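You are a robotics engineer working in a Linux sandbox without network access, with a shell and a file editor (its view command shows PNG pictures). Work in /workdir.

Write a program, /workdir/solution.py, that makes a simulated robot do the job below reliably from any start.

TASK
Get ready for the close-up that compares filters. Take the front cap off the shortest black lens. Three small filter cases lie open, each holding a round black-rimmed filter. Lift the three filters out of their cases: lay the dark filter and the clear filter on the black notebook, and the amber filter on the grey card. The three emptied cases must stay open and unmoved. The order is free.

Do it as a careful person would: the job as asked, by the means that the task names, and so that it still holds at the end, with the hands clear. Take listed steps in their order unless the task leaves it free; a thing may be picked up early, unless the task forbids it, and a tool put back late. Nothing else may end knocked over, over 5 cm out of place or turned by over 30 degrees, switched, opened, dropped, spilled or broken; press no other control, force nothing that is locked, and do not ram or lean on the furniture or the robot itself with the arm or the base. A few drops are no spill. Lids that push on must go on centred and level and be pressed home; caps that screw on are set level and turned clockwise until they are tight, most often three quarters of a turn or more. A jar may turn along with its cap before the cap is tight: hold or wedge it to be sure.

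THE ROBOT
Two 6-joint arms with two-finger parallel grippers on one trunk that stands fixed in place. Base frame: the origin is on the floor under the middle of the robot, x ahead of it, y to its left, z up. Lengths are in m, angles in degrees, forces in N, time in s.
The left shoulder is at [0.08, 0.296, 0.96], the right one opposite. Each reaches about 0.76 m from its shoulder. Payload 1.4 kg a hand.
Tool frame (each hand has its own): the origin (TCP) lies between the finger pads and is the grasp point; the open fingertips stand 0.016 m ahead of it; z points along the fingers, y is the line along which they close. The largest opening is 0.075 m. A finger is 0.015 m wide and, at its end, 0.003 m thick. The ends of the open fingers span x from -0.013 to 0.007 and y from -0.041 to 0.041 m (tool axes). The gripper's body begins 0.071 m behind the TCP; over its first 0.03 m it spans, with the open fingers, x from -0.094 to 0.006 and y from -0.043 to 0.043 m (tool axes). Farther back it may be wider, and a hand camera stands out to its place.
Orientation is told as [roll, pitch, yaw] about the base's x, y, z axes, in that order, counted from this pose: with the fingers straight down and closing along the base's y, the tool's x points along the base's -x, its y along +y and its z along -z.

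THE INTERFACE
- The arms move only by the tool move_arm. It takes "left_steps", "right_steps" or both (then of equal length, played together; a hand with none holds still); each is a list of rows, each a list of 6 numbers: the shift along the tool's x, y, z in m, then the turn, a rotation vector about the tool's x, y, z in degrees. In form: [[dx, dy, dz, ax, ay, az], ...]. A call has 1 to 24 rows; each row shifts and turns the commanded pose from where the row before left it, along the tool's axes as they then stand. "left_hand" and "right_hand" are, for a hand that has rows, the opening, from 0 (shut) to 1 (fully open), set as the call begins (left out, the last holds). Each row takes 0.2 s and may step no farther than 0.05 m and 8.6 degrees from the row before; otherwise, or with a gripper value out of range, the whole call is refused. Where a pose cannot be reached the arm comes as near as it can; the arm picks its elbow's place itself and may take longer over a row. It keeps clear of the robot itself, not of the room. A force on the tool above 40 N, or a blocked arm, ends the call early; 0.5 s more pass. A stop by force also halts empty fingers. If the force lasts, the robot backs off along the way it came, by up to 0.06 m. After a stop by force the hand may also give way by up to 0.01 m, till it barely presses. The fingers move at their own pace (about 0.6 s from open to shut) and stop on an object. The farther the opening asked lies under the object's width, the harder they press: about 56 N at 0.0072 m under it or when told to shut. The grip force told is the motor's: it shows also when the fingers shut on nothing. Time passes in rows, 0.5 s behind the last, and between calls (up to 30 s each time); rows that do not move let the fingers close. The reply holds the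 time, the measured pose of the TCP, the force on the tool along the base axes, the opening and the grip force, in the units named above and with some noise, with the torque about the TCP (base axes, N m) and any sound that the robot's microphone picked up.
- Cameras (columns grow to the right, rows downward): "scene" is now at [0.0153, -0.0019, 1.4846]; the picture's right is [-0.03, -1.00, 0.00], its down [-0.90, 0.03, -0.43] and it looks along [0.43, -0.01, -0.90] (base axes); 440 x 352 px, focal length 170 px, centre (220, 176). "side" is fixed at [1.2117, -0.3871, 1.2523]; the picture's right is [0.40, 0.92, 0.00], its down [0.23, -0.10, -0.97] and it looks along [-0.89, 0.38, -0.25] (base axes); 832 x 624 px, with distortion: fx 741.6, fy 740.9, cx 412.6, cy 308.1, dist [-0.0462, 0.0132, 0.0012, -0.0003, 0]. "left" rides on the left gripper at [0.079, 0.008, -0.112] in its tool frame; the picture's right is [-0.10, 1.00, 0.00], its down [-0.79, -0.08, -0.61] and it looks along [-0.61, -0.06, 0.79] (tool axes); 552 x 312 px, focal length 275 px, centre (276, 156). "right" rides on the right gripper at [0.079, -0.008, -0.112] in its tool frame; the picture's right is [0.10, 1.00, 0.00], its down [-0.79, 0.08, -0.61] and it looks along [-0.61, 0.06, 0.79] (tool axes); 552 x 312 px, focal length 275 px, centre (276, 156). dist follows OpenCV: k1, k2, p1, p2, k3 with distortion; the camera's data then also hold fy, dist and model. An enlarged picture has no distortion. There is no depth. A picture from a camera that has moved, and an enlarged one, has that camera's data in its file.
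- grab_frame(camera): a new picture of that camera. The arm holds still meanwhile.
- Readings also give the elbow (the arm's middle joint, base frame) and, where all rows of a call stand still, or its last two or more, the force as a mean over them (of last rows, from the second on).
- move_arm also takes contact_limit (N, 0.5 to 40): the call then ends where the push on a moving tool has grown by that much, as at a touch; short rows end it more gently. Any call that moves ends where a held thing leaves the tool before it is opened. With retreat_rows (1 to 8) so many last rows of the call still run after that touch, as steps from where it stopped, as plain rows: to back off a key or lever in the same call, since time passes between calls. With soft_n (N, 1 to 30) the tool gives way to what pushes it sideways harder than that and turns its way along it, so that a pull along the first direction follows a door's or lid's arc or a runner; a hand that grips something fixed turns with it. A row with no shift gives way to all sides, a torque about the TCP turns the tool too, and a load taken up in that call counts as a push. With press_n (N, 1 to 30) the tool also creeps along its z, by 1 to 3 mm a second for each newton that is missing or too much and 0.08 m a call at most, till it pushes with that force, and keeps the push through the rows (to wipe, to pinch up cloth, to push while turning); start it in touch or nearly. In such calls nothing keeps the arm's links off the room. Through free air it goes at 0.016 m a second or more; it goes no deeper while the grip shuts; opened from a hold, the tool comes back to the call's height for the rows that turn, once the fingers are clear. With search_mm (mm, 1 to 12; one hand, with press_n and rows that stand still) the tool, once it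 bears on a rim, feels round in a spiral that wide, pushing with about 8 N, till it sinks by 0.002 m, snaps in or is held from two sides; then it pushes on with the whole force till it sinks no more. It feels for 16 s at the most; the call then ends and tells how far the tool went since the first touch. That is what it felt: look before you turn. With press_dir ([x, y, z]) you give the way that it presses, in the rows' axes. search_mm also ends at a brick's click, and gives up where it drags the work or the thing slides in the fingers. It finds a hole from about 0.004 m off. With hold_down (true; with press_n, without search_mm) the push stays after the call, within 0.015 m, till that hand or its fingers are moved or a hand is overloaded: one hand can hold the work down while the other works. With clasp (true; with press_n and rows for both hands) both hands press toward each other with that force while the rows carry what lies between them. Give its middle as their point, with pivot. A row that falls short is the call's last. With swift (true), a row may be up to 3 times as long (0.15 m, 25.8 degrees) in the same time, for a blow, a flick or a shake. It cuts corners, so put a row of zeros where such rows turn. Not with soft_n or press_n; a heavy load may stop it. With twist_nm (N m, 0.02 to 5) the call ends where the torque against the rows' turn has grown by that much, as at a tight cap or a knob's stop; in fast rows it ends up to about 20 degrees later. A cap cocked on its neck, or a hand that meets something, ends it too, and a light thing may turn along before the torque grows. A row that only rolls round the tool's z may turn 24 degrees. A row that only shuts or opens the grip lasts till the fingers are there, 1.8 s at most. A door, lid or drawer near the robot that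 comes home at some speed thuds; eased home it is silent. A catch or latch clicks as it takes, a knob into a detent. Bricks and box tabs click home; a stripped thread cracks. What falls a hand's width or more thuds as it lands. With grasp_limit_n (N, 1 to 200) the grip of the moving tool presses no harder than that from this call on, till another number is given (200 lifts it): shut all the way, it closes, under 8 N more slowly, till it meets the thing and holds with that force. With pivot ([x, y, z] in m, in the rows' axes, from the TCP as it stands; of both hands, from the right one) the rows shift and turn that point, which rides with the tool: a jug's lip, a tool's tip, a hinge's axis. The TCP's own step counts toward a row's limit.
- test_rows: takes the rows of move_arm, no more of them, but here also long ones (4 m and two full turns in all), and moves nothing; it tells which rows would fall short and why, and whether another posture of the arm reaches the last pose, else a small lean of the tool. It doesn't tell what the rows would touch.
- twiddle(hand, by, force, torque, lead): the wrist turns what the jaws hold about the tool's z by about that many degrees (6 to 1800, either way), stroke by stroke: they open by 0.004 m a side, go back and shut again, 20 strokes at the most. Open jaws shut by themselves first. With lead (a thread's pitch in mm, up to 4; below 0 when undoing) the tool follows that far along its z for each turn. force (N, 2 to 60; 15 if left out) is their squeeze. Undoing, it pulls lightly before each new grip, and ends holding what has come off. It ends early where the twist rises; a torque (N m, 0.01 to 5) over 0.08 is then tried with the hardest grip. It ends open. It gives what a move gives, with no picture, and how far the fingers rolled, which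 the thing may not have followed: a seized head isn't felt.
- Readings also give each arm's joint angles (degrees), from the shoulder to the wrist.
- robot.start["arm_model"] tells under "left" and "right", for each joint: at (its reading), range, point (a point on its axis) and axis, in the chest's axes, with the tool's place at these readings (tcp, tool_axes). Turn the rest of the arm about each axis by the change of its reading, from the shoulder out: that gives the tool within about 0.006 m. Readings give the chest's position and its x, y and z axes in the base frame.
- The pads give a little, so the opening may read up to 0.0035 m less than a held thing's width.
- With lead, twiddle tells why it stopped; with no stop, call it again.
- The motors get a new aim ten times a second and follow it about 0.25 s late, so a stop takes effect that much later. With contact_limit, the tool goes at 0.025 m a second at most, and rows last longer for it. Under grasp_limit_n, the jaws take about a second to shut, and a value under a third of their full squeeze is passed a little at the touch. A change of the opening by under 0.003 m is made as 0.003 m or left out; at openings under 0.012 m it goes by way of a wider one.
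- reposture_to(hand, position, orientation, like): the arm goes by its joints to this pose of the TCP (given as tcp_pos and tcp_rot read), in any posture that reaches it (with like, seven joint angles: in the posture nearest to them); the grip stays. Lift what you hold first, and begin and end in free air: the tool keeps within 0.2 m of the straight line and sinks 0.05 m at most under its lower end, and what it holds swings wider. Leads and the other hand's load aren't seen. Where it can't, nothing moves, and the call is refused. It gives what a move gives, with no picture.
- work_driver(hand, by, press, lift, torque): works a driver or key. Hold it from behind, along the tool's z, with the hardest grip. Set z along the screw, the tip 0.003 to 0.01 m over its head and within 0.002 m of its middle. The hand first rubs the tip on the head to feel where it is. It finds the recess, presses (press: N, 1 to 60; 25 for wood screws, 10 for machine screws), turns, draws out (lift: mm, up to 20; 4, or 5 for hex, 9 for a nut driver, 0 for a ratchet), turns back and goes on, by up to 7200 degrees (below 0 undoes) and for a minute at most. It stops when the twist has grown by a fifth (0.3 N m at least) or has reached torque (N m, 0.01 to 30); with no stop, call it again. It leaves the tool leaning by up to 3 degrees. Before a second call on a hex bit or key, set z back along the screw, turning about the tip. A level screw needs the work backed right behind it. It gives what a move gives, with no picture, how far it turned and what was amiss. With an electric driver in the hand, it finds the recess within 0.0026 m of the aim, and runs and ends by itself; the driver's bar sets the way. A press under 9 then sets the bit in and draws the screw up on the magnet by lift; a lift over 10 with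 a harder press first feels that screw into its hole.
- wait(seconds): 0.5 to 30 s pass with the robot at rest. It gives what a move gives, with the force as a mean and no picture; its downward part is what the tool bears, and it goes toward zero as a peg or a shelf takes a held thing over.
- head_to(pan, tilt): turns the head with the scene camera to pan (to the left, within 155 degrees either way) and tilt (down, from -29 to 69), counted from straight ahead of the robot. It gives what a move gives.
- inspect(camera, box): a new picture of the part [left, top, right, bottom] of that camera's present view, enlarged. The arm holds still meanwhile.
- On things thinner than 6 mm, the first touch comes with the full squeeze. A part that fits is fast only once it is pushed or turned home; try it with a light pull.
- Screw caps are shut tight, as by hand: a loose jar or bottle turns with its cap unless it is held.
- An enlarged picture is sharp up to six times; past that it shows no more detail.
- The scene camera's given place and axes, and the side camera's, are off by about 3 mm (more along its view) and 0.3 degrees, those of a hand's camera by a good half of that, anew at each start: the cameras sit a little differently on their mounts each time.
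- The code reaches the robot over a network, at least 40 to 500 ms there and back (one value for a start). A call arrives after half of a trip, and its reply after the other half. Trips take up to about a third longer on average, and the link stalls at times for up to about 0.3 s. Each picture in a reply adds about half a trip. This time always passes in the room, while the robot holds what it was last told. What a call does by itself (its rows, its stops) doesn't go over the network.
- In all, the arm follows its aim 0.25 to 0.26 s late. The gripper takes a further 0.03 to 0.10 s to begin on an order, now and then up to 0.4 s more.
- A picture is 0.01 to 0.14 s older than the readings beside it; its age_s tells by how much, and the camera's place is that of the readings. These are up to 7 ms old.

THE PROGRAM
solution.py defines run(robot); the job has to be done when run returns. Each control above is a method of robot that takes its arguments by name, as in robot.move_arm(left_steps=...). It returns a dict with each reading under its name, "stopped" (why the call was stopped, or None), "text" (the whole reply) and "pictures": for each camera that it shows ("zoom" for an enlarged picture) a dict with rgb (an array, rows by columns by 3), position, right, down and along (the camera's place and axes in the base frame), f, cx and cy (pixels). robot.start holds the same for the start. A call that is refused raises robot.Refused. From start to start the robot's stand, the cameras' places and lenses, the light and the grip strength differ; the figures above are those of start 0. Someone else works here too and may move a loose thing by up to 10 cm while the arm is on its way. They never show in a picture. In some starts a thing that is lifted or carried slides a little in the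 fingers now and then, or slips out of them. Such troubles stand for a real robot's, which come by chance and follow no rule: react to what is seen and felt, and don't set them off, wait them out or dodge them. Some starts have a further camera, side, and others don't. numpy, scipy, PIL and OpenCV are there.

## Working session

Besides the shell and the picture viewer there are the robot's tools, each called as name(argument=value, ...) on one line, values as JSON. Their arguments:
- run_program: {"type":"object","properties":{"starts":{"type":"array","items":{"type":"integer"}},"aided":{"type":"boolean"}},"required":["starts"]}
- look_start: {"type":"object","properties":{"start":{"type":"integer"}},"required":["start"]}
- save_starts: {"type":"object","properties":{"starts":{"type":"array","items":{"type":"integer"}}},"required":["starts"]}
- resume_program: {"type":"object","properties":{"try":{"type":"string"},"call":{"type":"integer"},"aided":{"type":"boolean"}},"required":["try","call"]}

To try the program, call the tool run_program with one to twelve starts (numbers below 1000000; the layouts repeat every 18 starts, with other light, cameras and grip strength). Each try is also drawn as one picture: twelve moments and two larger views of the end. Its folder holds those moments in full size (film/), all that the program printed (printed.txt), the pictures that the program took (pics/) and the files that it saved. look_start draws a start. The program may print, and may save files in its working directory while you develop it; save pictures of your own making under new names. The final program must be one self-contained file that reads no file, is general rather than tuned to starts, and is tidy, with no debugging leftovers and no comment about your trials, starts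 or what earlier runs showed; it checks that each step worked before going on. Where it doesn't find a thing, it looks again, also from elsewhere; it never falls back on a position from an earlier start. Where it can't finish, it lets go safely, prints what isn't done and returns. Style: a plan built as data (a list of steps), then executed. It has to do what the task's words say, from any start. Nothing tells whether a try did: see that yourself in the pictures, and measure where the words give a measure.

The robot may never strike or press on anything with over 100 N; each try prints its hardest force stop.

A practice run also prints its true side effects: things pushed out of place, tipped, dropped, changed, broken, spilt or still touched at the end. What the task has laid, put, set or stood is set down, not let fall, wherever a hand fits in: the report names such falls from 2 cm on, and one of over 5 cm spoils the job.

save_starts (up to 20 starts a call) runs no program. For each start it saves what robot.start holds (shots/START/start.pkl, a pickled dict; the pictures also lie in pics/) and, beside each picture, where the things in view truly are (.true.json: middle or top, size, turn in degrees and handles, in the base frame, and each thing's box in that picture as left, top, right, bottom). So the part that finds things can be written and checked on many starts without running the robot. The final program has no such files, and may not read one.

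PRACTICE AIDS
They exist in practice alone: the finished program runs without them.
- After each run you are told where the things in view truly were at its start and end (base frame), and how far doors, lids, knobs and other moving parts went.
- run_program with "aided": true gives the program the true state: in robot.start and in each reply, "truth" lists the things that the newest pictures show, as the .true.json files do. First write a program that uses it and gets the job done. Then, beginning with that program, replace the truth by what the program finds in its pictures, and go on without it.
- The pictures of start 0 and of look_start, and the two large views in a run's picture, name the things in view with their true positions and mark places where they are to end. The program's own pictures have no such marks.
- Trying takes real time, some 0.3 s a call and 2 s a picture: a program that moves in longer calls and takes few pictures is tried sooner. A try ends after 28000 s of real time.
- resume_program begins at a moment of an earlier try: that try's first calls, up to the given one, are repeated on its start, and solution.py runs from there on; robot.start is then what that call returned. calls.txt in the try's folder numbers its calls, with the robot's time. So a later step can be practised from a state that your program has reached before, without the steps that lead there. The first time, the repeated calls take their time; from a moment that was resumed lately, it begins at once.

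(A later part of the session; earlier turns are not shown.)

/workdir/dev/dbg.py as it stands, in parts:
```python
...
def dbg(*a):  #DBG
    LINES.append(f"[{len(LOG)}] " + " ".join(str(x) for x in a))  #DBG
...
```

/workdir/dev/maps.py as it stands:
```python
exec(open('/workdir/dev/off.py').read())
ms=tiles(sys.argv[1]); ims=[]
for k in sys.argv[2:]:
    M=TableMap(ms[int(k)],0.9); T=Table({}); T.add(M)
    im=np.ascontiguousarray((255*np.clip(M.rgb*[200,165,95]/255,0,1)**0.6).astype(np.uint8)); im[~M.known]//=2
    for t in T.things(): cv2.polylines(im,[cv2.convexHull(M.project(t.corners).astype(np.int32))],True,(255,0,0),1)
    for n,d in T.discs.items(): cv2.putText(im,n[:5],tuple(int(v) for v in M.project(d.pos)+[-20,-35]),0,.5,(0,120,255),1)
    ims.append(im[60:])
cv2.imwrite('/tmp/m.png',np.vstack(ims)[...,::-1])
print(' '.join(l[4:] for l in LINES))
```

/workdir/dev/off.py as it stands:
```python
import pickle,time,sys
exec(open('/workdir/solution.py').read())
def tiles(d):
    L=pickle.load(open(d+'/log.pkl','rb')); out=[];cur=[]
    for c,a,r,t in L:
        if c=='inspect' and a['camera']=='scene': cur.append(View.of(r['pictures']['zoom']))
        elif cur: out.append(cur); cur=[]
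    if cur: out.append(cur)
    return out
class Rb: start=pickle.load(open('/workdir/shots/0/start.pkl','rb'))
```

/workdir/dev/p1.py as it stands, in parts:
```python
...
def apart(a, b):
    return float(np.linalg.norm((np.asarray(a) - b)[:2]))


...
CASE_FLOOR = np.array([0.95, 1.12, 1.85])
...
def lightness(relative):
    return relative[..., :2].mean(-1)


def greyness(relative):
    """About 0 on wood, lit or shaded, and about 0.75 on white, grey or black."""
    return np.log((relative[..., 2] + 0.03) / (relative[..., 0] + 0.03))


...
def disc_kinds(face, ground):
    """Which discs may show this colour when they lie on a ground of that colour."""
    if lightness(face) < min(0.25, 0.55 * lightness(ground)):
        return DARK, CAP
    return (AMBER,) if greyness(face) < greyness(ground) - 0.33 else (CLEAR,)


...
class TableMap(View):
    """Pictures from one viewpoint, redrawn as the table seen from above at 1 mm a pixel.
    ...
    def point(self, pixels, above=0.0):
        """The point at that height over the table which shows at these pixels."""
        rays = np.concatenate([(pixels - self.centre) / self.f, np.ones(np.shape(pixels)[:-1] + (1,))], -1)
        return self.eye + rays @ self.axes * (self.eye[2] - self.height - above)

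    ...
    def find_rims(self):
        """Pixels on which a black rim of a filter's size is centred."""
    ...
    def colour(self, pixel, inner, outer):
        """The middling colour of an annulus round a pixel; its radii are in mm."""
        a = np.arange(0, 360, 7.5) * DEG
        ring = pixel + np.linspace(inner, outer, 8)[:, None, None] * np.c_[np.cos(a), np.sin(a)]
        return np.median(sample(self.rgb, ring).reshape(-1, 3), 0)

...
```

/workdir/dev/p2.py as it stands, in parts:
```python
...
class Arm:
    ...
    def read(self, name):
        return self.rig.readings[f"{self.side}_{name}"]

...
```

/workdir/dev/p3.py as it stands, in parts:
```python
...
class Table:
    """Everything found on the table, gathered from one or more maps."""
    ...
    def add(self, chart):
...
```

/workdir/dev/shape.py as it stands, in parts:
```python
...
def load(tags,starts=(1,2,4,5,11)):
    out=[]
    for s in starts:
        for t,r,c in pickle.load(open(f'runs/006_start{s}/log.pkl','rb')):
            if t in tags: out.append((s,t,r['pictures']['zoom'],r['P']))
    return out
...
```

run_program(starts=[1,2,3])

```text
start 1: the program ran to its end; ended at 256 s after 201 calls; force stops 0; side effects: none; picture: runs/013_start1/film.png
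truly, at the start (base frame, m): standard prime lens middle [0.48, -0.17, 0.936], turned -90.0 degrees; 58mm neutral density filter middle [0.511, 0.31, 0.907], turned 115.0 degrees; notebook middle [0.49, 0.05, 0.906], turned -90.0 degrees; 58mm UV filter middle [0.51, 0.21, 0.907], turned 55.0 degrees; 58mm warming filter middle [0.51, -0.27, 0.907], turned 115.0 degrees; plastic grey card middle [0.49, -0.39, 0.901], turned -90.0 degrees; standard prime rear cap middle [0.48, -0.17, 0.907], turned -90.0 degrees; standard lens focus ring middle [0.48, -0.17, 0.949], turned to 0.0 degrees (shut 0.0, open 110.0); standard prime front cap middle [0.48, -0.17, 0.965], turned -90.0 degrees; 58mm warming filter case middle [0.51, -0.27, 0.904], turned 90.0 degrees; 58mm UV filter case middle [0.51, 0.21, 0.904], turned 90.0 degrees; 58mm neutral density filter case middle [0.51, 0.31, 0.904], turned 90.0 degrees; 58mm warming filter case lid middle [0.589, -0.27, 0.905], turned to 175.0 degrees (shut 0.0, open 175.0); 58mm UV filter case lid middle [0.589, 0.21, 0.905], turned to 175.0 degrees (shut 0.0, open 175.0); 58mm neutral density filter case lid middle [0.589, 0.31, 0.905], turned to 175.0 degrees (shut 0.0, open 175.0)
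truly, at the end (base frame, m): standard prime lens middle [0.48, -0.17, 0.936], turned -91.0 degrees; 58mm neutral density filter middle [0.455, 0.064, 0.916], turned 61.0 degrees; notebook middle [0.49, 0.05, 0.906], turned -90.0 degrees; 58mm UV filter middle [0.524, 0.074, 0.916], turned 46.0 degrees; 58mm warming filter middle [0.496, -0.383, 0.905], turned 70.0 degrees; plastic grey card middle [0.492, -0.391, 0.901], turned -90.0 degrees; 58mm neutral density filter case middle [0.512, 0.311, 0.904], turned 89.0 degrees; 58mm warming filter case middle [0.512, -0.269, 0.904], turned 90.0 degrees; 58mm neutral density filter case lid middle [0.59, 0.31, 0.905], turned to 175.0 degrees (shut 0.0, open 175.0); 58mm UV filter case middle [0.516, 0.211, 0.904], turned 88.0 degrees; standard lens focus ring middle [0.48, -0.17, 0.949], turned to 0.4 degrees (shut 0.0, open 110.0); standard prime rear cap middle [0.48, -0.17, 0.907], turned -91.0 degrees; 58mm warming filter case lid middle [0.591, -0.269, 0.905], turned to 175.0 degrees (shut 0.0, open 175.0)
truly, parts that move: standard lens focus ring turns from 0 (shut) to 110 (open) degrees: 0 at the start, 0 to 0.5 on the way, 0.4 at the end; 58mm warming filter case lid turns from 0 (shut) to 175 (open) degrees: 175 at the start, 175 to 175 on the way, 175 at the end; 58mm UV filter case lid turns from 0 (shut) to 175 (open) degrees: 175 at the start, 175 to 175 on the way, 175 at the end; 58mm neutral density filter case lid turns from 0 (shut) to 175 (open) degrees: 175 at the start, 175 to 175 on the way, 175 at the end; 77mm polarizing filter case lid turns from 0 (shut) to 175 (open) degrees: -0 at the start, -0 to -0 on the way, -0 at the end; 77mm polarizer ring turns from 0 (shut) to 360 (open) degrees: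 -0 at the start, -0 to -0 on the way, -0 at the end; standard prime focus switch slides from 0 (shut) to 4 (open) mm: 0 at the start, 0 to 0 on the way, 0 at the end; 58mm polarizing filter case lid turns from 0 (shut) to 175 (open) degrees: -0 at the start, -0 to -0 on the way, -0 at the end

start 2: the program ran to its end; ended at 87 s after 60 calls; force stops 0; side effects: prime cap is still touched; picture: runs/013_start2/film.png
truly, at the start (base frame, m): standard prime lens middle [0.53, -0.12, 0.936], turned -90.0 degrees; 58mm neutral density filter middle [0.561, 0.36, 0.907], turned 115.0 degrees; notebook middle [0.54, 0.1, 0.906], turned -90.0 degrees; 58mm UV filter middle [0.56, 0.26, 0.907], turned 55.0 degrees; 58mm warming filter middle [0.56, -0.22, 0.907], turned 115.0 degrees; plastic grey card middle [0.54, -0.34, 0.901], turned -90.0 degrees; 58mm UV filter case middle [0.56, 0.26, 0.904], turned 90.0 degrees; 58mm neutral density filter case middle [0.56, 0.36, 0.904], turned 90.0 degrees; 58mm warming filter case middle [0.56, -0.22, 0.904], turned 90.0 degrees; standard prime rear cap middle [0.53, -0.12, 0.907], turned -90.0 degrees; standard lens focus ring middle [0.53, -0.12, 0.949], turned to 0.0 degrees (shut 0.0, open 110.0); standard prime front cap middle [0.53, -0.12, 0.965], turned -90.0 degrees; 58mm UV filter case lid middle [0.639, 0.26, 0.905], turned to 175.0 degrees (shut 0.0, open 175.0); 58mm neutral density filter case lid middle [0.639, 0.36, 0.905], turned to 175.0 degrees (shut 0.0, open 175.0); 58mm warming filter case lid middle [0.639, -0.22, 0.905], turned to 175.0 degrees (shut 0.0, open 175.0)
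truly, at the end (base frame, m): standard prime lens middle [0.532, -0.121, 0.936], turned -91.0 degrees; 58mm neutral density filter middle [0.561, 0.36, 0.907], turned 115.0 degrees; notebook middle [0.54, 0.1, 0.906], turned -90.0 degrees; 58mm UV filter middle [0.56, 0.26, 0.907], turned 55.0 degrees; 58mm warming filter middle [0.56, -0.22, 0.907], turned 115.0 degrees; plastic grey card middle [0.54, -0.34, 0.901], turned -90.0 degrees; standard prime front cap middle [0.481, -0.026, 0.93], turned -173.0 degrees; standard lens focus ring middle [0.532, -0.121, 0.949], turned to 1.0 degrees (shut 0.0, open 110.0); standard prime rear cap middle [0.532, -0.121, 0.907], turned -91.0 degrees; standard prime focus switch middle [0.536, -0.158, 0.931], slid to 0.0 (shut 0.0, open 0.004); 58mm warming filter case middle [0.56, -0.22, 0.904], turned 90.0 degrees; 58mm warming filter case lid middle [0.639, -0.22, 0.905], turned to 175.0 degrees (shut 0.0, open 175.0); 58mm UV filter case middle [0.56, 0.26, 0.904], turned 90.0 degrees; 58mm UV filter case lid middle [0.639, 0.26, 0.905], turned to 175.0 degrees (shut 0.0, open 175.0); 77mm polarizing filter case lid middle [0.861, -0.155, 0.923], turned to -0.0 degrees (shut 0.0, open 175.0); 77mm polarizer ring middle [0.861, -0.155, 0.92], turned to -0.0 degrees (shut 0.0, open 360.0)
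truly, parts that move: standard lens focus ring turns from 0 (shut) to 110 (open) degrees: 0 at the start, 0 to 1 on the way, 1 at the end; 58mm UV filter case lid turns from 0 (shut) to 175 (open) degrees: 175 at the start, 175 to 175 on the way, 175 at the end; 58mm neutral density filter case lid turns from 0 (shut) to 175 (open) degrees: 175 at the start, 175 to 175 on the way, 175 at the end; 58mm warming filter case lid turns from 0 (shut) to 175 (open) degrees: 175 at the start, 175 to 175 on the way, 175 at the end; 77mm polarizing filter case lid turns from 0 (shut) to 175 (open) degrees: -0 at the start, -0 to -0 on the way, -0 at the end; 77mm polarizer ring turns from 0 (shut) to 360 (open) degrees: -0 at the start, -0 to -0 on the way, -0 at the end; standard prime focus switch slides from 0 (shut) to 4 (open) mm: 0 at the start, 0 to 0 on the way, 0 at the end
front cap: the right arm stopped: out of reach
Not done: the left arm stopped: out of reach

start 3: the program ran to its end; ended at 283 s after 199 calls; force stops 0; side effects: none; picture: runs/013_start3/film.png
truly, at the start (base frame, m): standard prime lens middle [0.48, -0.12, 0.936], turned -90.0 degrees; 58mm neutral density filter middle [0.511, 0.36, 0.907], turned 115.0 degrees; notebook middle [0.49, 0.1, 0.906], turned -90.0 degrees; 58mm UV filter middle [0.51, 0.26, 0.907], turned 55.0 degrees; 58mm warming filter middle [0.51, -0.22, 0.907], turned 115.0 degrees; plastic grey card middle [0.49, -0.34, 0.901], turned -90.0 degrees; 58mm UV filter case middle [0.51, 0.26, 0.904], turned 90.0 degrees; 58mm warming filter case middle [0.51, -0.22, 0.904], turned 90.0 degrees; standard prime rear cap middle [0.48, -0.12, 0.907], turned -90.0 degrees; standard lens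 focus ring middle [0.48, -0.12, 0.949], turned to 0.0 degrees (shut 0.0, open 110.0); standard prime front cap middle [0.48, -0.12, 0.965], turned -90.0 degrees; 58mm neutral density filter case middle [0.51, 0.36, 0.904], turned 90.0 degrees; 58mm UV filter case lid middle [0.589, 0.26, 0.905], turned to 175.0 degrees (shut 0.0, open 175.0); 58mm warming filter case lid middle [0.589, -0.22, 0.905], turned to 175.0 degrees (shut 0.0, open 175.0); 58mm neutral density filter case lid middle [0.589, 0.36, 0.905], turned to 175.0 degrees (shut 0.0, open 175.0)
truly, at the end (base frame, m): standard prime lens middle [0.48, -0.12, 0.936], turned -90.0 degrees; 58mm neutral density filter middle [0.445, 0.104, 0.916], turned 60.0 degrees; notebook middle [0.49, 0.1, 0.906], turned -90.0 degrees; 58mm UV filter middle [0.521, 0.115, 0.916], turned 58.0 degrees; 58mm warming filter middle [0.496, -0.337, 0.905], turned 81.0 degrees; plastic grey card middle [0.492, -0.34, 0.901], turned -90.0 degrees; 58mm neutral density filter case middle [0.512, 0.363, 0.904], turned 89.0 degrees; 58mm UV filter case middle [0.513, 0.262, 0.904], turned 90.0 degrees; 58mm neutral density filter case lid middle [0.591, 0.361, 0.905], turned to 175.0 degrees (shut 0.0, open 175.0); standard prime front cap middle [0.411, -0.179, 0.904], turned -156.0 degrees; 58mm warming filter case middle [0.511, -0.22, 0.904], turned 90.0 degrees; 58mm UV filter case lid middle [0.592, 0.261, 0.905], turned to 175.0 degrees (shut 0.0, open 175.0)
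truly, parts that move: standard lens focus ring turns from 0 (shut) to 110 (open) degrees: 0 at the start, 0 to 0.6 on the way, 0.4 at the end; 58mm UV filter case lid turns from 0 (shut) to 175 (open) degrees: 175 at the start, 175 to 175 on the way, 175 at the end; 58mm warming filter case lid turns from 0 (shut) to 175 (open) degrees: 175 at the start, 175 to 175 on the way, 175 at the end; 58mm neutral density filter case lid turns from 0 (shut) to 175 (open) degrees: 175 at the start, 175 to 175 on the way, 175 at the end; 77mm polarizing filter case lid turns from 0 (shut) to 175 (open) degrees: -0 at the start, -0 to -0 on the way, -0 at the end; 77mm polarizer ring turns from 0 (shut) to 360 (open) degrees: -0 at the start, -0 to -0 on the way, -0 at the end; standard prime focus switch slides from 0 (shut) to 4 (open) mm: 0 at the start, 0 to 0 on the way, 0 at the end; wide lens focus ring turns from 0 (shut) to 110 (open) degrees: 0 at the start, 0 to 0 on the way, 0 at the end
```

```bash
cd /workdir && grep -v "fingers\|  case\|  board\|  lens\|  rim" runs/013_start2/dbg.txt | cut -c1-170; python3 - <<'EOF'
import pickle
L=pickle.load(open('/workdir/runs/013_start2/log.pkl','rb'))
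for k,(c,a,r,t) in enumerate(L):
    if 'out of reach' in r['text']:
        print(k+1,{x:(len(y) if isinstance(y,list) else y) for x,y in a.items()}); print([l for l in r['text'].split('\n') if 'reach' in l or 'joint' in l or 'tcp' in l])
EOF
```

```text
[9] SURVEY {'dark filter': (array([559.5, 362.2, 900.0]), False), 'clear filter': (array([559.1, 261.6, 900.0]), False), 'amber filter': (array([ 557.8, -215.4,  900.0]),
[9] PAIR [[-72, 81], [84, -87]]
[9] FETCH front cap right 55 84 [470.0 -50.0 900.0]
[13]   sight [ 529.8 -118.3  896.1] [-1.0  2.1 -0.0] 0.58
[15]   sight [ 533.0 -121.0  896.9] [-1.7  2.3 -0.0] 0.6
[15]  hover [1.7 3.8 3.7 0.8]
[17]   sight [ 532.9 -121.3  896.7] [-1.9  2.3 -0.0] 0.58
[17]  hover [ 0.8  0.5 -0.7  0.1]
[18]    down 9.2 w 0.0629 0.1 tip [ 535.5 -118.5  970.3] lag [-0.3 -0.7 -2.2] F [5.7, 0.4, 1.6]
[19]    down 7.5 w 0.0629 0.1 tip [ 536.1 -119.4  968.6] lag [ 0.4 -1.5 -1.0] F [2.6, 0.6, 0.4]
[20]    down 4.1 w 0.0629 0.0 tip [ 536.1 -118.6  965.1] lag [ 0.5 -0.6 -1.5] F [4.8, -0.7, 1.7]
[21]    down 0.4 w 0.0629 0.0 tip [ 536.0 -118.8  961.5] lag [ 0.5 -0.7 -2.1] F [2.7, -0.8, 0.8]
[22]    down -0.3 w 0.0629 0.5 tip [ 537.3 -118.2  960.7] lag [ 1.9 -0.1  0.2] F [8.3, -0.2, 3.8]
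[23]    down -0.2 w 0.0629 0.1 tip [ 537.5 -118.4  960.7] lag [ 2.2 -0.2  3.2] F [6.0, -0.3, 4.0]
[24]  rest [-0.6 -2.6 -0.1 -0.5]
[25]   sight [ 534.1 -121.9  896.4] [-1.7  2.2 -0.0] 0.6
[26]  shut w 0.0589 16.8 tip [ 537.7 -118.9  960.9] lag [ 0.3 -0.5  0.1] F [-6.5, 1.1, -0.8]
[30]   sight [ 530.3 -121.5  908.1] [-2.8  0.8 -0.0] 0.64
[32]   sight [ 529.3 -123.7  908.3] [-4.0  1.1  0.0] 0.58
[32]  hover [ 1.0 -3.1 23.1  1.8]
[34]   sight [ 529.3 -125.6  907.6] [-4.6  1.4  0.0] 0.53
[34]  hover [ 1.6 -1.5  5.3  0.6]
[36]   sight [ 527.8 -127.3  908.0] [-4.9  1.4  0.0] 0.67
[36]  in [-23.6   1.5  -3.0   0.1]
[38]   sight [ 527.4 -127.7  908.3] [-5.1  1.5  0.0] 0.66
[38]  in [-6.7  1.8 -1.9  0.6]
[40]   sight [ 527.0 -127.8  908.3] [-5.3  1.6  0.0] 0.54
[40]  in [-0.7  1.8  1.3  0.9]
[42]  barrel w 0.0682 31.2 tip [ 528.3 -103.6  941.4] lag [-0.4  1.3 -1.2] F [-0.1, 0.6, 0.4]
[44]  pull 2.0 [0.2 0.4 0.3] [-0.4  0.0 -1.3] w 0.0589 17.3 tip [ 538.6 -118.6  961.4] lag [ -2.0  -3.2 -14.5] F [-2.5, -0.4, -2.6]
[46]  pull 3.5 [ 3.2  4.9 17.8] [-0.0  0.2 -2.0] w 0.0589 16.8 tip [ 541.6 -114.1  978.9] lag [-0.5 -1.4 -8.1] F [3.0, -0.4, -0.8]
[53]  over w 0.0589 17.2 tip [470.5 -60.8 986.3] lag [-3.3 -6.0 -0.6] F [-3.4, -4.6, -2.5]
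[54]  ground 0 of 28
[55]    down 58.1 w 0.0589 16.8 tip [474.6 -58.5 957.5] lag [ 0.8 -3.7 10.5] F [-1.7, -0.6, 2.9]
[56]    down 36.1 w 0.0589 17.0 tip [482.9 -47.8 935.4] lag [ 9.0  6.9 28.5] F [-4.0, -0.7, 5.7]
[57]    down 25.0 w 0.0589 16.9 tip [488.6 -39.9 924.4] lag [14.7 14.9 38.5] F [-5.5, -1.6, 8.0]
[58]    down 20.6 w 0.0589 17.2 tip [490.3 -37.9 919.9] lag [16.4 16.9 44.1] F [-6.1, -1.7, 8.7]
[59] TROUBLE the right arm stopped: out of reach
59 {'right_steps': 1}
['left_tcp_pos: [0.5459, -0.0091, 0.9403]', 'left_tcp_rot: [1.3, -57.7, -83.5]', 'left_joint angles: [22.4, 45.8, 0.0, 62.5, 32.9, 43.2, -43.0]', 'right_tcp_pos: [0.4816, -0.0387, 0.9323]', 'right_tcp_rot: [4.7, -50.4, -2.1]', 'right_joint angles: [38.0, 21.5, 0.0, 101.1, 12.2, 115.7, 27.1]', 'right hand out of reach, approached as far as the arm can: row 1 (row 1: the arm would meet the other arm; short by 0.005 m and 0.0 degrees)', "right joints allow a turn about the tool's z of: [0.0, -150.0]"]
60 {'left_steps': 4}
['left_tcp_pos: [0.5458, -0.0091, 0.9402]', 'left_tcp_rot: [1.3, -57.7, -83.5]', 'left_joint angles: [22.4, 45.8, 0.0, 62.6, 32.9, 43.2, -43.0]', 'left hand out of reach, approached as far as the arm can: row 1 (row 1: the arm would meet the other arm; short by 0.009 m and 1.0 degrees)', 'right_tcp_pos: [0.4815, -0.0387, 0.9322]', 'right_tcp_rot: [4.6, -50.4, -2.1]', 'right_joint angles: [38.0, 21.5, 0.0, 101.1, 12.2, 115.7, 27.1]', "left joints allow a turn about the tool's z of: [0.0, -160.0]"]
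```

View /workdir/runs/013_start3/film.png

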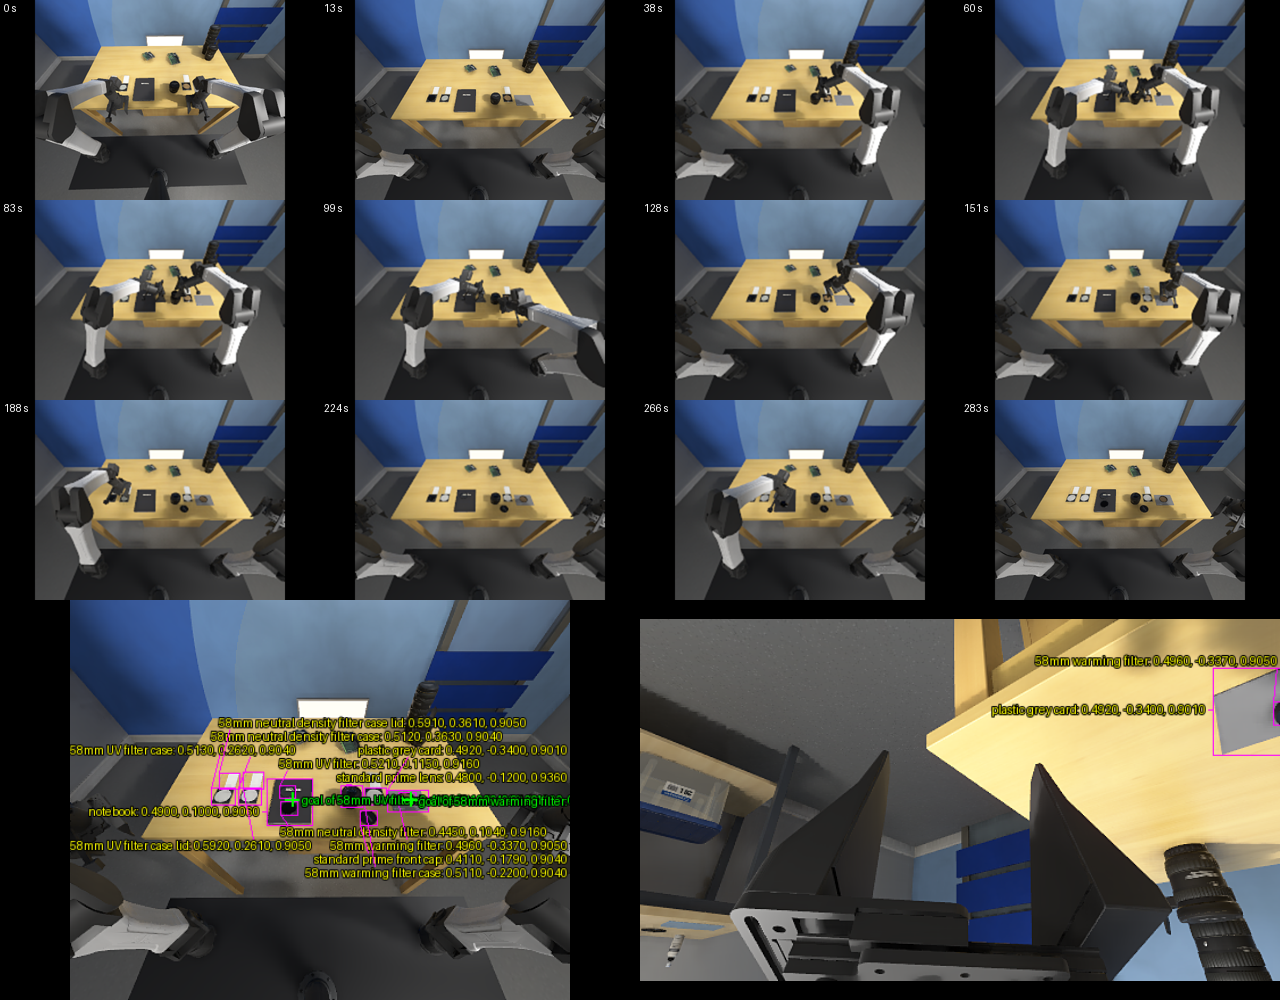

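```bash
cd /workdir && cat > dev/show.sh <<'EOF'
#!/bin/sh
grep -v "fingers \[\|  case \|  board \|  lens \|  rim " /workdir/runs/$1/dbg.txt | sed 's/array(//g; s/ 900.0//g; s/ filter//g' | cut -c1-${2:-150}
EOF
chmod +x dev/show.sh; dev/show.sh 013_start1 330 | grep -v "  sight"
```

```text
[9] SURVEY {'dark': ([505.4, 308.0,]), False), 'clear': ([505.3, 207.7,]), False), 'amber': ([ 506.2, -269.6, ]), False), 'front cap': ([ 477.2, -169.6, ]), False)} {'notebook': ([489.0,  46.5,]), 0), 'grey card': ([ 487.2, -390.3, ]), -88)} [[ 506.2, -269.6]), [505.3, 207.7]), [505.4, 308.0])] [('dark', 'front cap'), ('amber',)
[9] PAIR [[-78, 78], [81, -90]]
[9] FETCH front cap right 55 81 [410.0 -80.0]
[15]  hover [ 2.8 -0.2  4.6  0.5]
[17]  hover [-0.4  0.5 -1.3  0.3]
[18]    down 7.9 w 0.0632 0.1 tip [ 478.6 -168.1  973.6] lag [ 0.4 -1.0 -2.6] F [5.1, -2.1, 2.1]
[19]    down 5.6 w 0.0632 0.1 tip [ 478.6 -168.2  971.3] lag [ 0.4 -1.0 -1.9] F [5.5, -1.6, 1.8]
[20]    down 2.4 w 0.0632 0.1 tip [ 478.1 -169.5  968.1] lag [-0.1 -2.1 -2.1] F [-3.2, 0.8, -1.0]
[21]    down 2.4 w 0.0632 0.1 tip [ 478.7 -168.3  968.1] lag [ 0.3 -0.8  0.9] F [2.8, -1.2, 0.2]
[22]    down -0.6 w 0.0632 0.0 tip [ 478.4 -168.4  965.1] lag [-0.0 -0.8  0.9] F [3.3, -1.4, 2.5]
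[23]    down -1.1 w 0.0632 0.7 tip [ 478.9 -167.2  964.6] lag [0.5 0.5 3.3] F [3.4, -1.7, 0.0]
[24]    down -1.2 w 0.0632 0.8 tip [ 479.5 -165.6  964.4] lag [1.1 2.2 6.2] F [3.9, -1.7, 3.3]
[25]  rest [ 1.4  0.7 -0.8 -0.2]
[27]  shut w 0.0589 16.6 tip [ 478.9 -164.8  965.1] lag [-0.7  0.9  0.8] F [1.0, -0.2, 0.8]
[33]  hover [-0.8  1.0 10.1  1.1]
[35]  hover [ 0.7  1.0  0.3 -0.0]
[37]  in [-22.0   2.1  -0.6   0.0]
[39]  in [-6.8  0.5 -2.1  0.4]
[41]  in [ 0.6 -1.3 -1.3  0.2]
[43]  barrel w 0.0702 30.4 tip [ 480.1 -168.9  950.5] lag [1.4 0.6 1.0] F [1.1, -1.1, -0.6]
[45]  pull 2.0 [1.4 2.1 7.0] [-1.1 -0.6 -1.1] w 0.0589 16.6 tip [ 480.2 -162.6  972.3] lag [-1.4 -1.4 -6.3] F [-1.9, -0.7, -1.8]
[47]  pull 3.5 [ 4.1  4.6 14.6] [-0.6  0.3 -1.7] w 0.0589 16.6 tip [ 482.9 -160.1  979.9] lag [-0.7 -1.4 -9.0] F [-0.5, -0.7, -2.1]
[53]  up w 0.0589 16.8 tip [ 482.4 -160.5  985.5] lag [-1.2 -1.8 -9.8] F [0.0, 0.7, -1.7]
[55]  over w 0.0589 16.9 tip [ 424.5 -100.0  994.6] lag [ 11.2 -19.1  -0.6] F [0.1, -5.9, 0.6]
[56]  ground 0 of 22
[57]    down 75.9 w 0.0589 16.8 tip [433.6 -91.1 979.6] lag [ 20.2 -10.1  24.3] F [3.1, -3.0, 5.5]
[58]    down 21.2 w 0.0589 17.8 tip [417.9 -86.3 924.9] lag [ 4.5 -5.3  9.7] F [3.8, -0.4, 4.9]
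[59]    down 18.8 w 0.0589 17.0 tip [419.4 -85.3 922.5] lag [ 6.1 -4.3 13.5] F [-1.0, -1.3, 4.8]
[60]    down 16.5 w 0.0589 17.0 tip [420.7 -84.6 920.2] lag [ 7.4 -3.6 15.0] F [-0.6, -2.2, 5.5]
[61]    down 14.2 w 0.0589 16.6 tip [421.6 -83.8 917.8] lag [ 8.2 -2.8 15.7] F [-1.6, -1.9, 4.7]
[62]    down 12.4 w 0.0589 16.2 tip [422.2 -82.9 916.0] lag [ 8.9 -1.9 16.9] F [-0.5, -2.8, 4.4]
[63]    down 10.7 w 0.0589 16.6 tip [423.0 -82.3 914.4] lag [ 9.6 -1.3 18.2] F [-0.2, -2.1, 4.5]
[64]    down 8.9 w 0.0589 16.9 tip [423.5 -82.1 912.5] lag [10.2 -1.1 19.3] F [0.2, -2.0, 5.3]
[65]    down 8.3 w 0.0589 17.0 tip [423.8 -81.9 911.9] lag [10.5 -0.9 21.8] F [-1.9, -2.0, 7.7]
[66]    down 7.8 w 0.0589 17.3 tip [424.2 -81.5 911.5] lag [10.8 -0.5 24.3] F [-2.9, -3.2, 7.5]
[67]    down 7.4 w 0.0589 16.9 tip [424.8 -80.6 911.0] lag [11.5  0.4 26.9] F [-4.7, -4.2, 9.5]
[80] SURVEY {'dark': ([505.4, 307.7,]), False), 'clear': ([505.2, 207.9,]), False), 'amber': ([ 506.2, -269.5, ]), False), 'front cap': ([421.6, -89.5,]), True)} {'notebook': ([489.0,  46.5,]), 0), 'grey card': ([ 487.2, -390.3, ]), -88)} [[ 506.2, -269.5]), [505.2, 207.9]), [505.4, 307.7])] [('dark', 'front cap'), ('dark', 'fro
[80] FETCH amber right 24 34 [ 487.2 -390.3  902.0]
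[85]  hover [-0.3 -2.1  7.4 -0.6]
[87]  hover [0.8 1.0 0.3 0.2]
[88]    down 6.9 w 0.0661 0.0 tip [ 511.5 -266.5  915.9] lag [-0.4 -1.1  0.4] F [3.3, -0.6, 1.0]
[89]    down 5.1 w 0.0661 0.0 tip [ 511.7 -266.5  914.1] lag [-0.2 -1.1  1.6] F [3.1, 0.3, 1.6]
[90]    down 3.2 w 0.0661 0.1 tip [ 512.4 -266.5  912.3] lag [ 0.3 -1.0  2.8] F [2.1, -0.8, 1.6]
[91]    down 1.6 w 0.0661 0.0 tip [ 513.0 -266.5  910.7] lag [ 0.9 -1.0  4.2] F [5.0, 0.6, 2.6]
[92]    down 0.5 w 0.0661 0.1 tip [ 513.8 -266.6  909.6] lag [ 1.6 -1.1  6.1] F [-2.5, -0.9, 1.5]
[93]    down 0.4 w 0.0661 0.0 tip [ 514.3 -266.6  909.5] lag [ 2.0 -1.1  9.0] F [0.3, 0.0, 3.1]
[94]    down -0.1 w 0.0658 0.1 tip [ 515.6 -266.3  909.0] lag [ 3.2 -0.7 11.5] F [5.6, -1.2, 6.2]
[95]  rest [ 1.8 -0.5  0.9 -0.3]
[97]  shut w 0.0586 15.7 tip [ 516.1 -266.5  910.0] lag [ 0.5 -0.2  1.0] F [0.3, -1.2, 1.5]
[98]  up w 0.0586 17.3 tip [ 515.0 -267.1  927.6] lag [-0.6 -0.7 -3.4] F [-1.8, -0.1, -1.9]
[100]  over w 0.0586 16.9 tip [ 494.9 -384.0  925.6] lag [-1.4  2.9 -5.3] F [3.2, -0.5, 1.7]
[101]  ground 0 of 192
[102]    down 17.2 w 0.0586 17.1 tip [ 496.4 -384.6  926.1] lag [ 0.2  2.3 -1.8] F [4.1, 0.2, 0.6]
[103]    down 13.6 w 0.0586 17.2 tip [ 495.5 -384.9  922.5] lag [-0.7  2.0 -2.4] F [4.4, -0.1, 1.0]
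[104]    down 10.6 w 0.0586 17.1 tip [ 495.9 -384.9  919.5] lag [-0.3  2.0 -2.4] F [4.7, -0.6, 0.0]
[105]    down 8.6 w 0.0586 17.4 tip [ 496.0 -385.2  917.6] lag [-0.3  1.7 -1.4] F [4.6, 0.1, 1.3]
[106]    down 7.7 w 0.0586 17.0 tip [ 497.0 -385.4  916.7] lag [0.8 1.5 0.7] F [2.5, 0.3, 1.6]
[107]    down 4.6 w 0.0586 17.0 tip [ 496.5 -385.3  913.6] lag [0.3 1.6 0.6] F [2.3, 0.1, 1.2]
[108]    down 1.9 w 0.0586 17.0 tip [ 496.1 -385.2  910.9] lag [-0.1  1.7  0.9] F [0.8, 0.4, 0.1]
[109]    down 0.8 w 0.0586 16.9 tip [ 496.8 -385.5  909.8] lag [0.6 1.4 2.8] F [6.0, -1.2, 3.1]
[110]    down 0.4 w 0.0586 17.1 tip [ 498.3 -385.7  909.4] lag [2.1 1.2 5.4] F [-0.1, 0.5, 0.9]
[111]    down 0.3 w 0.0586 16.7 tip [ 499.0 -386.2  909.3] lag [2.8 0.7 8.3] F [2.2, 0.0, 3.1]
[121] SURVEY {'dark': ([505.4, 307.1,]), False), 'clear': ([505.0, 207.9,]), False), 'amber': ([ 493.6, -380.4,  902.0]), True), 'front cap': ([421.6, -89.5,]), True)} {'notebook': ([489.0,  46.5,]), 0), 'grey card': ([ 490.2, -390.3, ]), -88)} [[505.0, 207.9]), [505.4, 307.1]), [ 508.8, -268.3])] [('amber',), ('dark', 'front ca
[121] FETCH clear left 28 -22 [513.0  64.5 913.0]
[126]  hover [-0.1 -0.8 14.7 -0.8]
[128]  hover [-0.2  1.0  1.3 -0.5]
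[129]    down 8.5 w 0.0664 0.0 tip [513.8 209.7 922.3] lag [ 0.2 -1.6  6.2] F [2.4, 0.3, 2.9]
[130]    down 6.0 w 0.0664 0.1 tip [514.2 209.5 919.8] lag [ 0.3 -1.9  6.7] F [-0.7, 0.0, 2.6]
[131]    down 2.6 w 0.0664 0.1 tip [515.0 209.3 916.4] lag [ 1.0 -2.2  6.3] F [-0.2, -0.5, 1.2]
[132]    down 1.8 w 0.0664 0.1 tip [515.0 209.2 915.6] lag [ 0.8 -2.3  8.5] F [5.0, -1.8, 4.1]
[133]    down 1.1 w 0.0664 0.2 tip [517.0 208.8 915.1] lag [ 2.7 -2.8 10.9] F [-1.5, -0.5, 2.3]
[134]    down 0.8 w 0.0664 0.1 tip [518.7 208.7 914.9] lag [ 4.2 -3.0 13.7] F [1.2, -0.8, 5.3]
[135]  rest [ 4.1  0.4  1.7 -0.1]
[137]  shut w 0.0563 16.6 tip [519.8 206.7 916.3] lag [ 1.1 -2.0  1.4] F [-1.0, 0.3, 1.4]
[138]  up w 0.0563 16.6 tip [516.8 209.1 932.2] lag [-1.9  0.3 -6.5] F [-2.5, 0.3, -2.6]
[139]  up w 0.0563 17.0 tip [516.8 209.2 939.2] lag [-2.0  0.5 -7.5] F [-0.7, 0.2, -2.9]
[141]  over w 0.0563 17.1 tip [524.2  66.4 949.2] lag [-1.0  1.6  2.4] F [-5.4, 2.4, -1.5]
[142]  ground 0 of 189
[143]    down 17.0 w 0.0563 16.6 tip [525.1  65.0 943.2] lag [-0.1  0.2  4.4] F [6.1, -2.1, 2.7]
[144]    down 13.5 w 0.0563 16.6 tip [524.8  65.3 939.7] lag [-0.4  0.5  3.9] F [0.6, -1.3, 1.5]
[145]    down 9.2 w 0.0563 16.2 tip [524.5  65.5 935.4] lag [-0.7  0.7  2.7] F [-4.1, 1.9, -1.2]
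[146]    down 7.7 w 0.0563 16.2 tip [525.9  65.8 933.9] lag [0.7 1.0 4.1] F [5.5, -3.0, 2.6]
[147]    down 3.8 w 0.0563 15.7 tip [525.1  65.4 930.0] lag [-0.1  0.6  3.3] F [3.9, -1.3, 1.8]
[148]    down 3.0 w 0.0563 15.5 tip [525.7  64.6 929.2] lag [ 0.5 -0.2  5.4] F [1.0, 0.4, 3.9]
[149]    down 2.7 w 0.0563 16.1 tip [526.2  64.4 928.9] lag [ 0.9 -0.4  8.1] F [5.2, -2.6, 5.2]
[159] SURVEY {'dark': ([505.4, 308.1,]), False), 'clear': ([520.0,  73.9, 913.0]), True), 'amber': ([ 493.6, -380.4,  902.0]), True), 'front cap': ([421.6, -89.5,]), True)} {'notebook': ([489.0,  46.5,]), 0), 'grey card': ([ 490.2, -390.3, ]), -88)} [[505.4, 308.1]), [ 508.8, -268.2]), [512.1, 209.2])] [('amber',), ('dark', 'fro
[159] FETCH dark left 24 21 [447.0  46.5 913.0]
[164]  hover [ 2.2 -1.8 12.2 -0.5]
[166]  hover [1.5 0.6 1.6 0.3]
[167]    down 9.2 w 0.0661 0.0 tip [514.2 311.9 921.7] lag [ 1.3 -1.5  5.2] F [1.7, -1.0, 2.7]
[168]    down 6.4 w 0.0661 0.0 tip [513.5 312.1 918.9] lag [ 0.5 -1.5  5.3] F [-0.1, -1.4, 1.5]
[169]    down 4.5 w 0.0661 0.1 tip [514.4 312.2 917.0] lag [ 1.2 -1.6  6.5] F [1.0, -0.7, 3.0]
[170]    down 1.9 w 0.0661 0.0 tip [514.4 312.5 914.4] lag [ 1.0 -1.5  6.8] F [0.8, -0.3, 2.1]
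[171]    down 1.3 w 0.0661 0.0 tip [514.5 312.7 913.9] lag [ 1.0 -1.5  9.3] F [2.4, -0.3, 4.2]
[172]    down 1.3 w 0.0661 0.0 tip [515.9 312.7 913.9] lag [ 2.2 -1.7 12.3] F [0.7, -1.7, 5.2]
[173]  rest [ 0.8 -0.1  2.1  0.2]
[175]  shut w 0.0589 16.5 tip [516.9 312.8 915.1] lag [1.0 0.2 1.1] F [3.0, 0.2, 1.9]
[176]  up w 0.0589 16.2 tip [514.7 312.4 939.8] lag [-1.1 -0.2 -5.4] F [-2.2, 0.4, -2.2]
[177]  up w 0.0589 16.3 tip [515.1 313.0 947.3] lag [-0.8  0.3 -4.5] F [-2.5, 0.9, -1.8]
[179]  over w 0.0589 16.2 tip [457.6  53.9 953.3] lag [-1.0  2.1  1.5] F [-4.3, 3.5, -2.6]
[180]  ground 8 of 175
[181]    down 17.5 w 0.0589 16.9 tip [458.6  52.9 942.6] lag [-0.0  1.1  4.0] F [0.1, -0.9, 1.1]
[182]    down 15.0 w 0.0589 15.9 tip [458.6  52.4 940.1] lag [-0.0  0.6  4.5] F [-2.6, 2.4, 0.7]
[183]    down 11.2 w 0.0589 16.6 tip [458.0  52.8 936.3] lag [-0.7  1.1  3.7] F [0.7, 0.6, 2.2]
[184]    down 10.2 w 0.0589 16.4 tip [459.0  52.1 935.3] lag [0.4 0.3 5.7] F [0.5, 0.2, 0.7]
[185]    down 5.8 w 0.0589 16.8 tip [459.1  52.5 930.9] lag [0.5 0.7 4.3] F [1.8, -0.3, 2.4]
[186]    down 4.7 w 0.0589 16.3 tip [459.5  51.9 929.8] lag [0.9 0.1 6.2] F [-0.5, 0.1, 1.5]
[187]    down 2.0 w 0.0589 16.5 tip [459.7  52.3 927.1] lag [1.1 0.5 6.5] F [2.3, -1.8, 3.6]
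[188]    down 1.9 w 0.0589 16.8 tip [459.7  51.9 927.0] lag [1.1 0.1 9.4] F [3.5, -2.0, 5.7]
[189]    down 0.7 w 0.0589 16.0 tip [460.1  51.8 925.8] lag [ 1.5  0.0 11.2] F [5.1, -3.5, 6.9]
[190]    down 0.2 w 0.0589 16.6 tip [460.1  51.6 925.3] lag [ 1.5 -0.2 13.7] F [1.3, -1.4, 5.9]
[191]    down 0.2 w 0.0589 16.1 tip [460.5  51.9 925.2] lag [ 1.9  0.1 16.6] F [3.2, -1.6, 8.1]
[201] SURVEY {'dark': ([450.0,  62.2, 913.0]), True), 'clear': ([520.0,  73.9, 913.0]), True), 'amber': ([ 493.6, -380.4,  902.0]), True), 'front cap': ([421.6, -89.5,]), True)} {'notebook': ([489.0,  46.5,]), 0), 'grey card': ([ 490.2, -390.3, ]), -88)} [[ 508.8, -268.3]), [507.1, 308.4]), [512.2, 209.2])] [('amber',), ('dark',
```

```bash
cd /workdir && cat > dev/kinds.py <<'EOF'
exec(open('/workdir/dev/off.py').read())
import glob
for d in sys.argv[1:]:
    for k,t in enumerate(tiles(d)):
        if len(t)!=3: continue
        ch=TableMap(t,.9); T=Table({}); T.add(ch); out=[]
        for px in ch.find_rims():
            f=ch.colour(px,3,20); g=ch.colour(px,36,40)
            cased=any(apart(c.pos,ch.point(px,.01))<.01 for c in T.cases)
            if cased: g=CASE_FLOOR
            out.append(f"{ch.point(px)[1]*1e3:.0f}{'c' if cased else ''}:{lightness(f):.2f}/{greyness(f):.2f} on {lightness(g):.2f}/{greyness(g):.2f} {disc_kinds(f,g)[0][:2]}")
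        print(d[-10:],k,' | '.join(sorted(out)))
EOF
python3 dev/kinds.py runs/013_start1 runs/013_start3 runs/013_start2 runs/006_start4 runs/006_start5 runs/006_start11 runs/008_start0; python3 dev/maps.py runs/013_start1 4 >/dev/null
```

```text
013_start1 0 -168:0.09/0.14 on 0.33/-0.07 da | -272c:0.51/0.07 on 1.04/0.65 am | 210c:0.90/0.59 on 1.04/0.65 cl | 306c:0.07/0.84 on 1.04/0.65 da
013_start1 1 -168:0.09/0.17 on 0.32/-0.11 da | -192:0.12/0.86 on 0.65/-0.02 da | -272c:0.51/0.05 on 1.04/0.65 am | -90:0.10/0.63 on 0.45/-0.06 da | 210c:0.90/0.59 on 1.04/0.65 cl | 306c:0.07/0.84 on 1.04/0.65 da
013_start1 2 -168:0.09/0.16 on 0.32/-0.10 da | -192:0.12/0.88 on 0.54/-0.01 da | -384:0.43/0.08 on 0.62/0.60 am | -90:0.10/0.64 on 0.44/-0.05 da | 210c:0.90/0.59 on 1.04/0.65 cl | 306c:0.07/0.83 on 1.04/0.65 da
013_start1 3 -168:0.09/0.17 on 0.32/-0.11 da | -192:0.12/0.89 on 0.57/-0.01 da | -384:0.43/0.08 on 0.62/0.59 am | -90:0.10/0.63 on 0.44/-0.05 da | 306c:0.07/0.83 on 1.04/0.65 da | 76:0.25/0.63 on 0.26/0.58 cl
013_start1 4 -170:0.09/0.15 on 0.33/-0.09 da | -192:0.12/0.87 on 0.58/-0.03 da | -384:0.43/0.08 on 0.62/0.59 am | -90:0.10/0.64 on 0.45/-0.07 da | 64:0.04/0.59 on 0.26/0.56 da | 76:0.25/0.63 on 0.26/0.59 cl
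013_start3 0 -112:0.11/0.10 on 0.37/-0.07 da | -214c:0.55/0.07 on 1.04/0.65 am | 272c:0.89/0.59 on 1.04/0.65 cl | 370c:0.06/0.84 on 1.04/0.65 da
013_start3 1 -112:0.11/0.20 on 0.36/-0.12 da | -124:0.14/0.77 on 0.72/0.08 da | -172:0.10/0.62 on 0.47/-0.11 da | -214c:0.55/0.06 on 1.04/0.65 am | 272c:0.89/0.60 on 1.04/0.65 cl | 370c:0.05/0.85 on 1.04/0.65 da
013_start3 2 -112:0.12/0.21 on 0.36/-0.10 da | -124:0.15/0.80 on 0.73/0.09 da | -172:0.10/0.63 on 0.47/-0.11 da | -332:0.42/0.09 on 0.61/0.62 am | 272c:0.89/0.59 on 1.04/0.65 cl | 370c:0.05/0.83 on 1.04/0.65 da
013_start3 3 -112:0.11/0.22 on 0.36/-0.08 da | -128:0.14/0.81 on 0.70/0.10 da | -172:0.10/0.62 on 0.47/-0.10 da | -332:0.42/0.09 on 0.60/0.61 am | 128:0.25/0.67 on 0.26/0.59 cl | 372c:0.05/0.90 on 1.04/0.65 da
013_start3 4 -112:0.12/0.22 on 0.36/-0.10 da | -128:0.13/0.81 on 0.70/0.10 da | -172:0.10/0.64 on 0.47/-0.11 da | -332:0.42/0.08 on 0.60/0.61 am | 116:0.04/0.57 on 0.25/0.56 da | 128:0.25/0.68 on 0.26/0.59 cl
013_start2 0 -116:0.16/0.08 on 0.40/0.03 da | -218c:0.61/0.07 on 1.04/0.65 am | 264c:0.89/0.60 on 1.04/0.65 cl | 362c:0.08/1.38 on 1.04/0.65 daTraceback (most recent call last):
  File "/workdir/dev/kinds.py", line 4, in <module>
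    for k,t in enumerate(tiles(d)):
                         ~~~~~^^^
  File "<string>", line 5, in tiles
ValueError: not enough values to unpack (expected 4, got 3)
```

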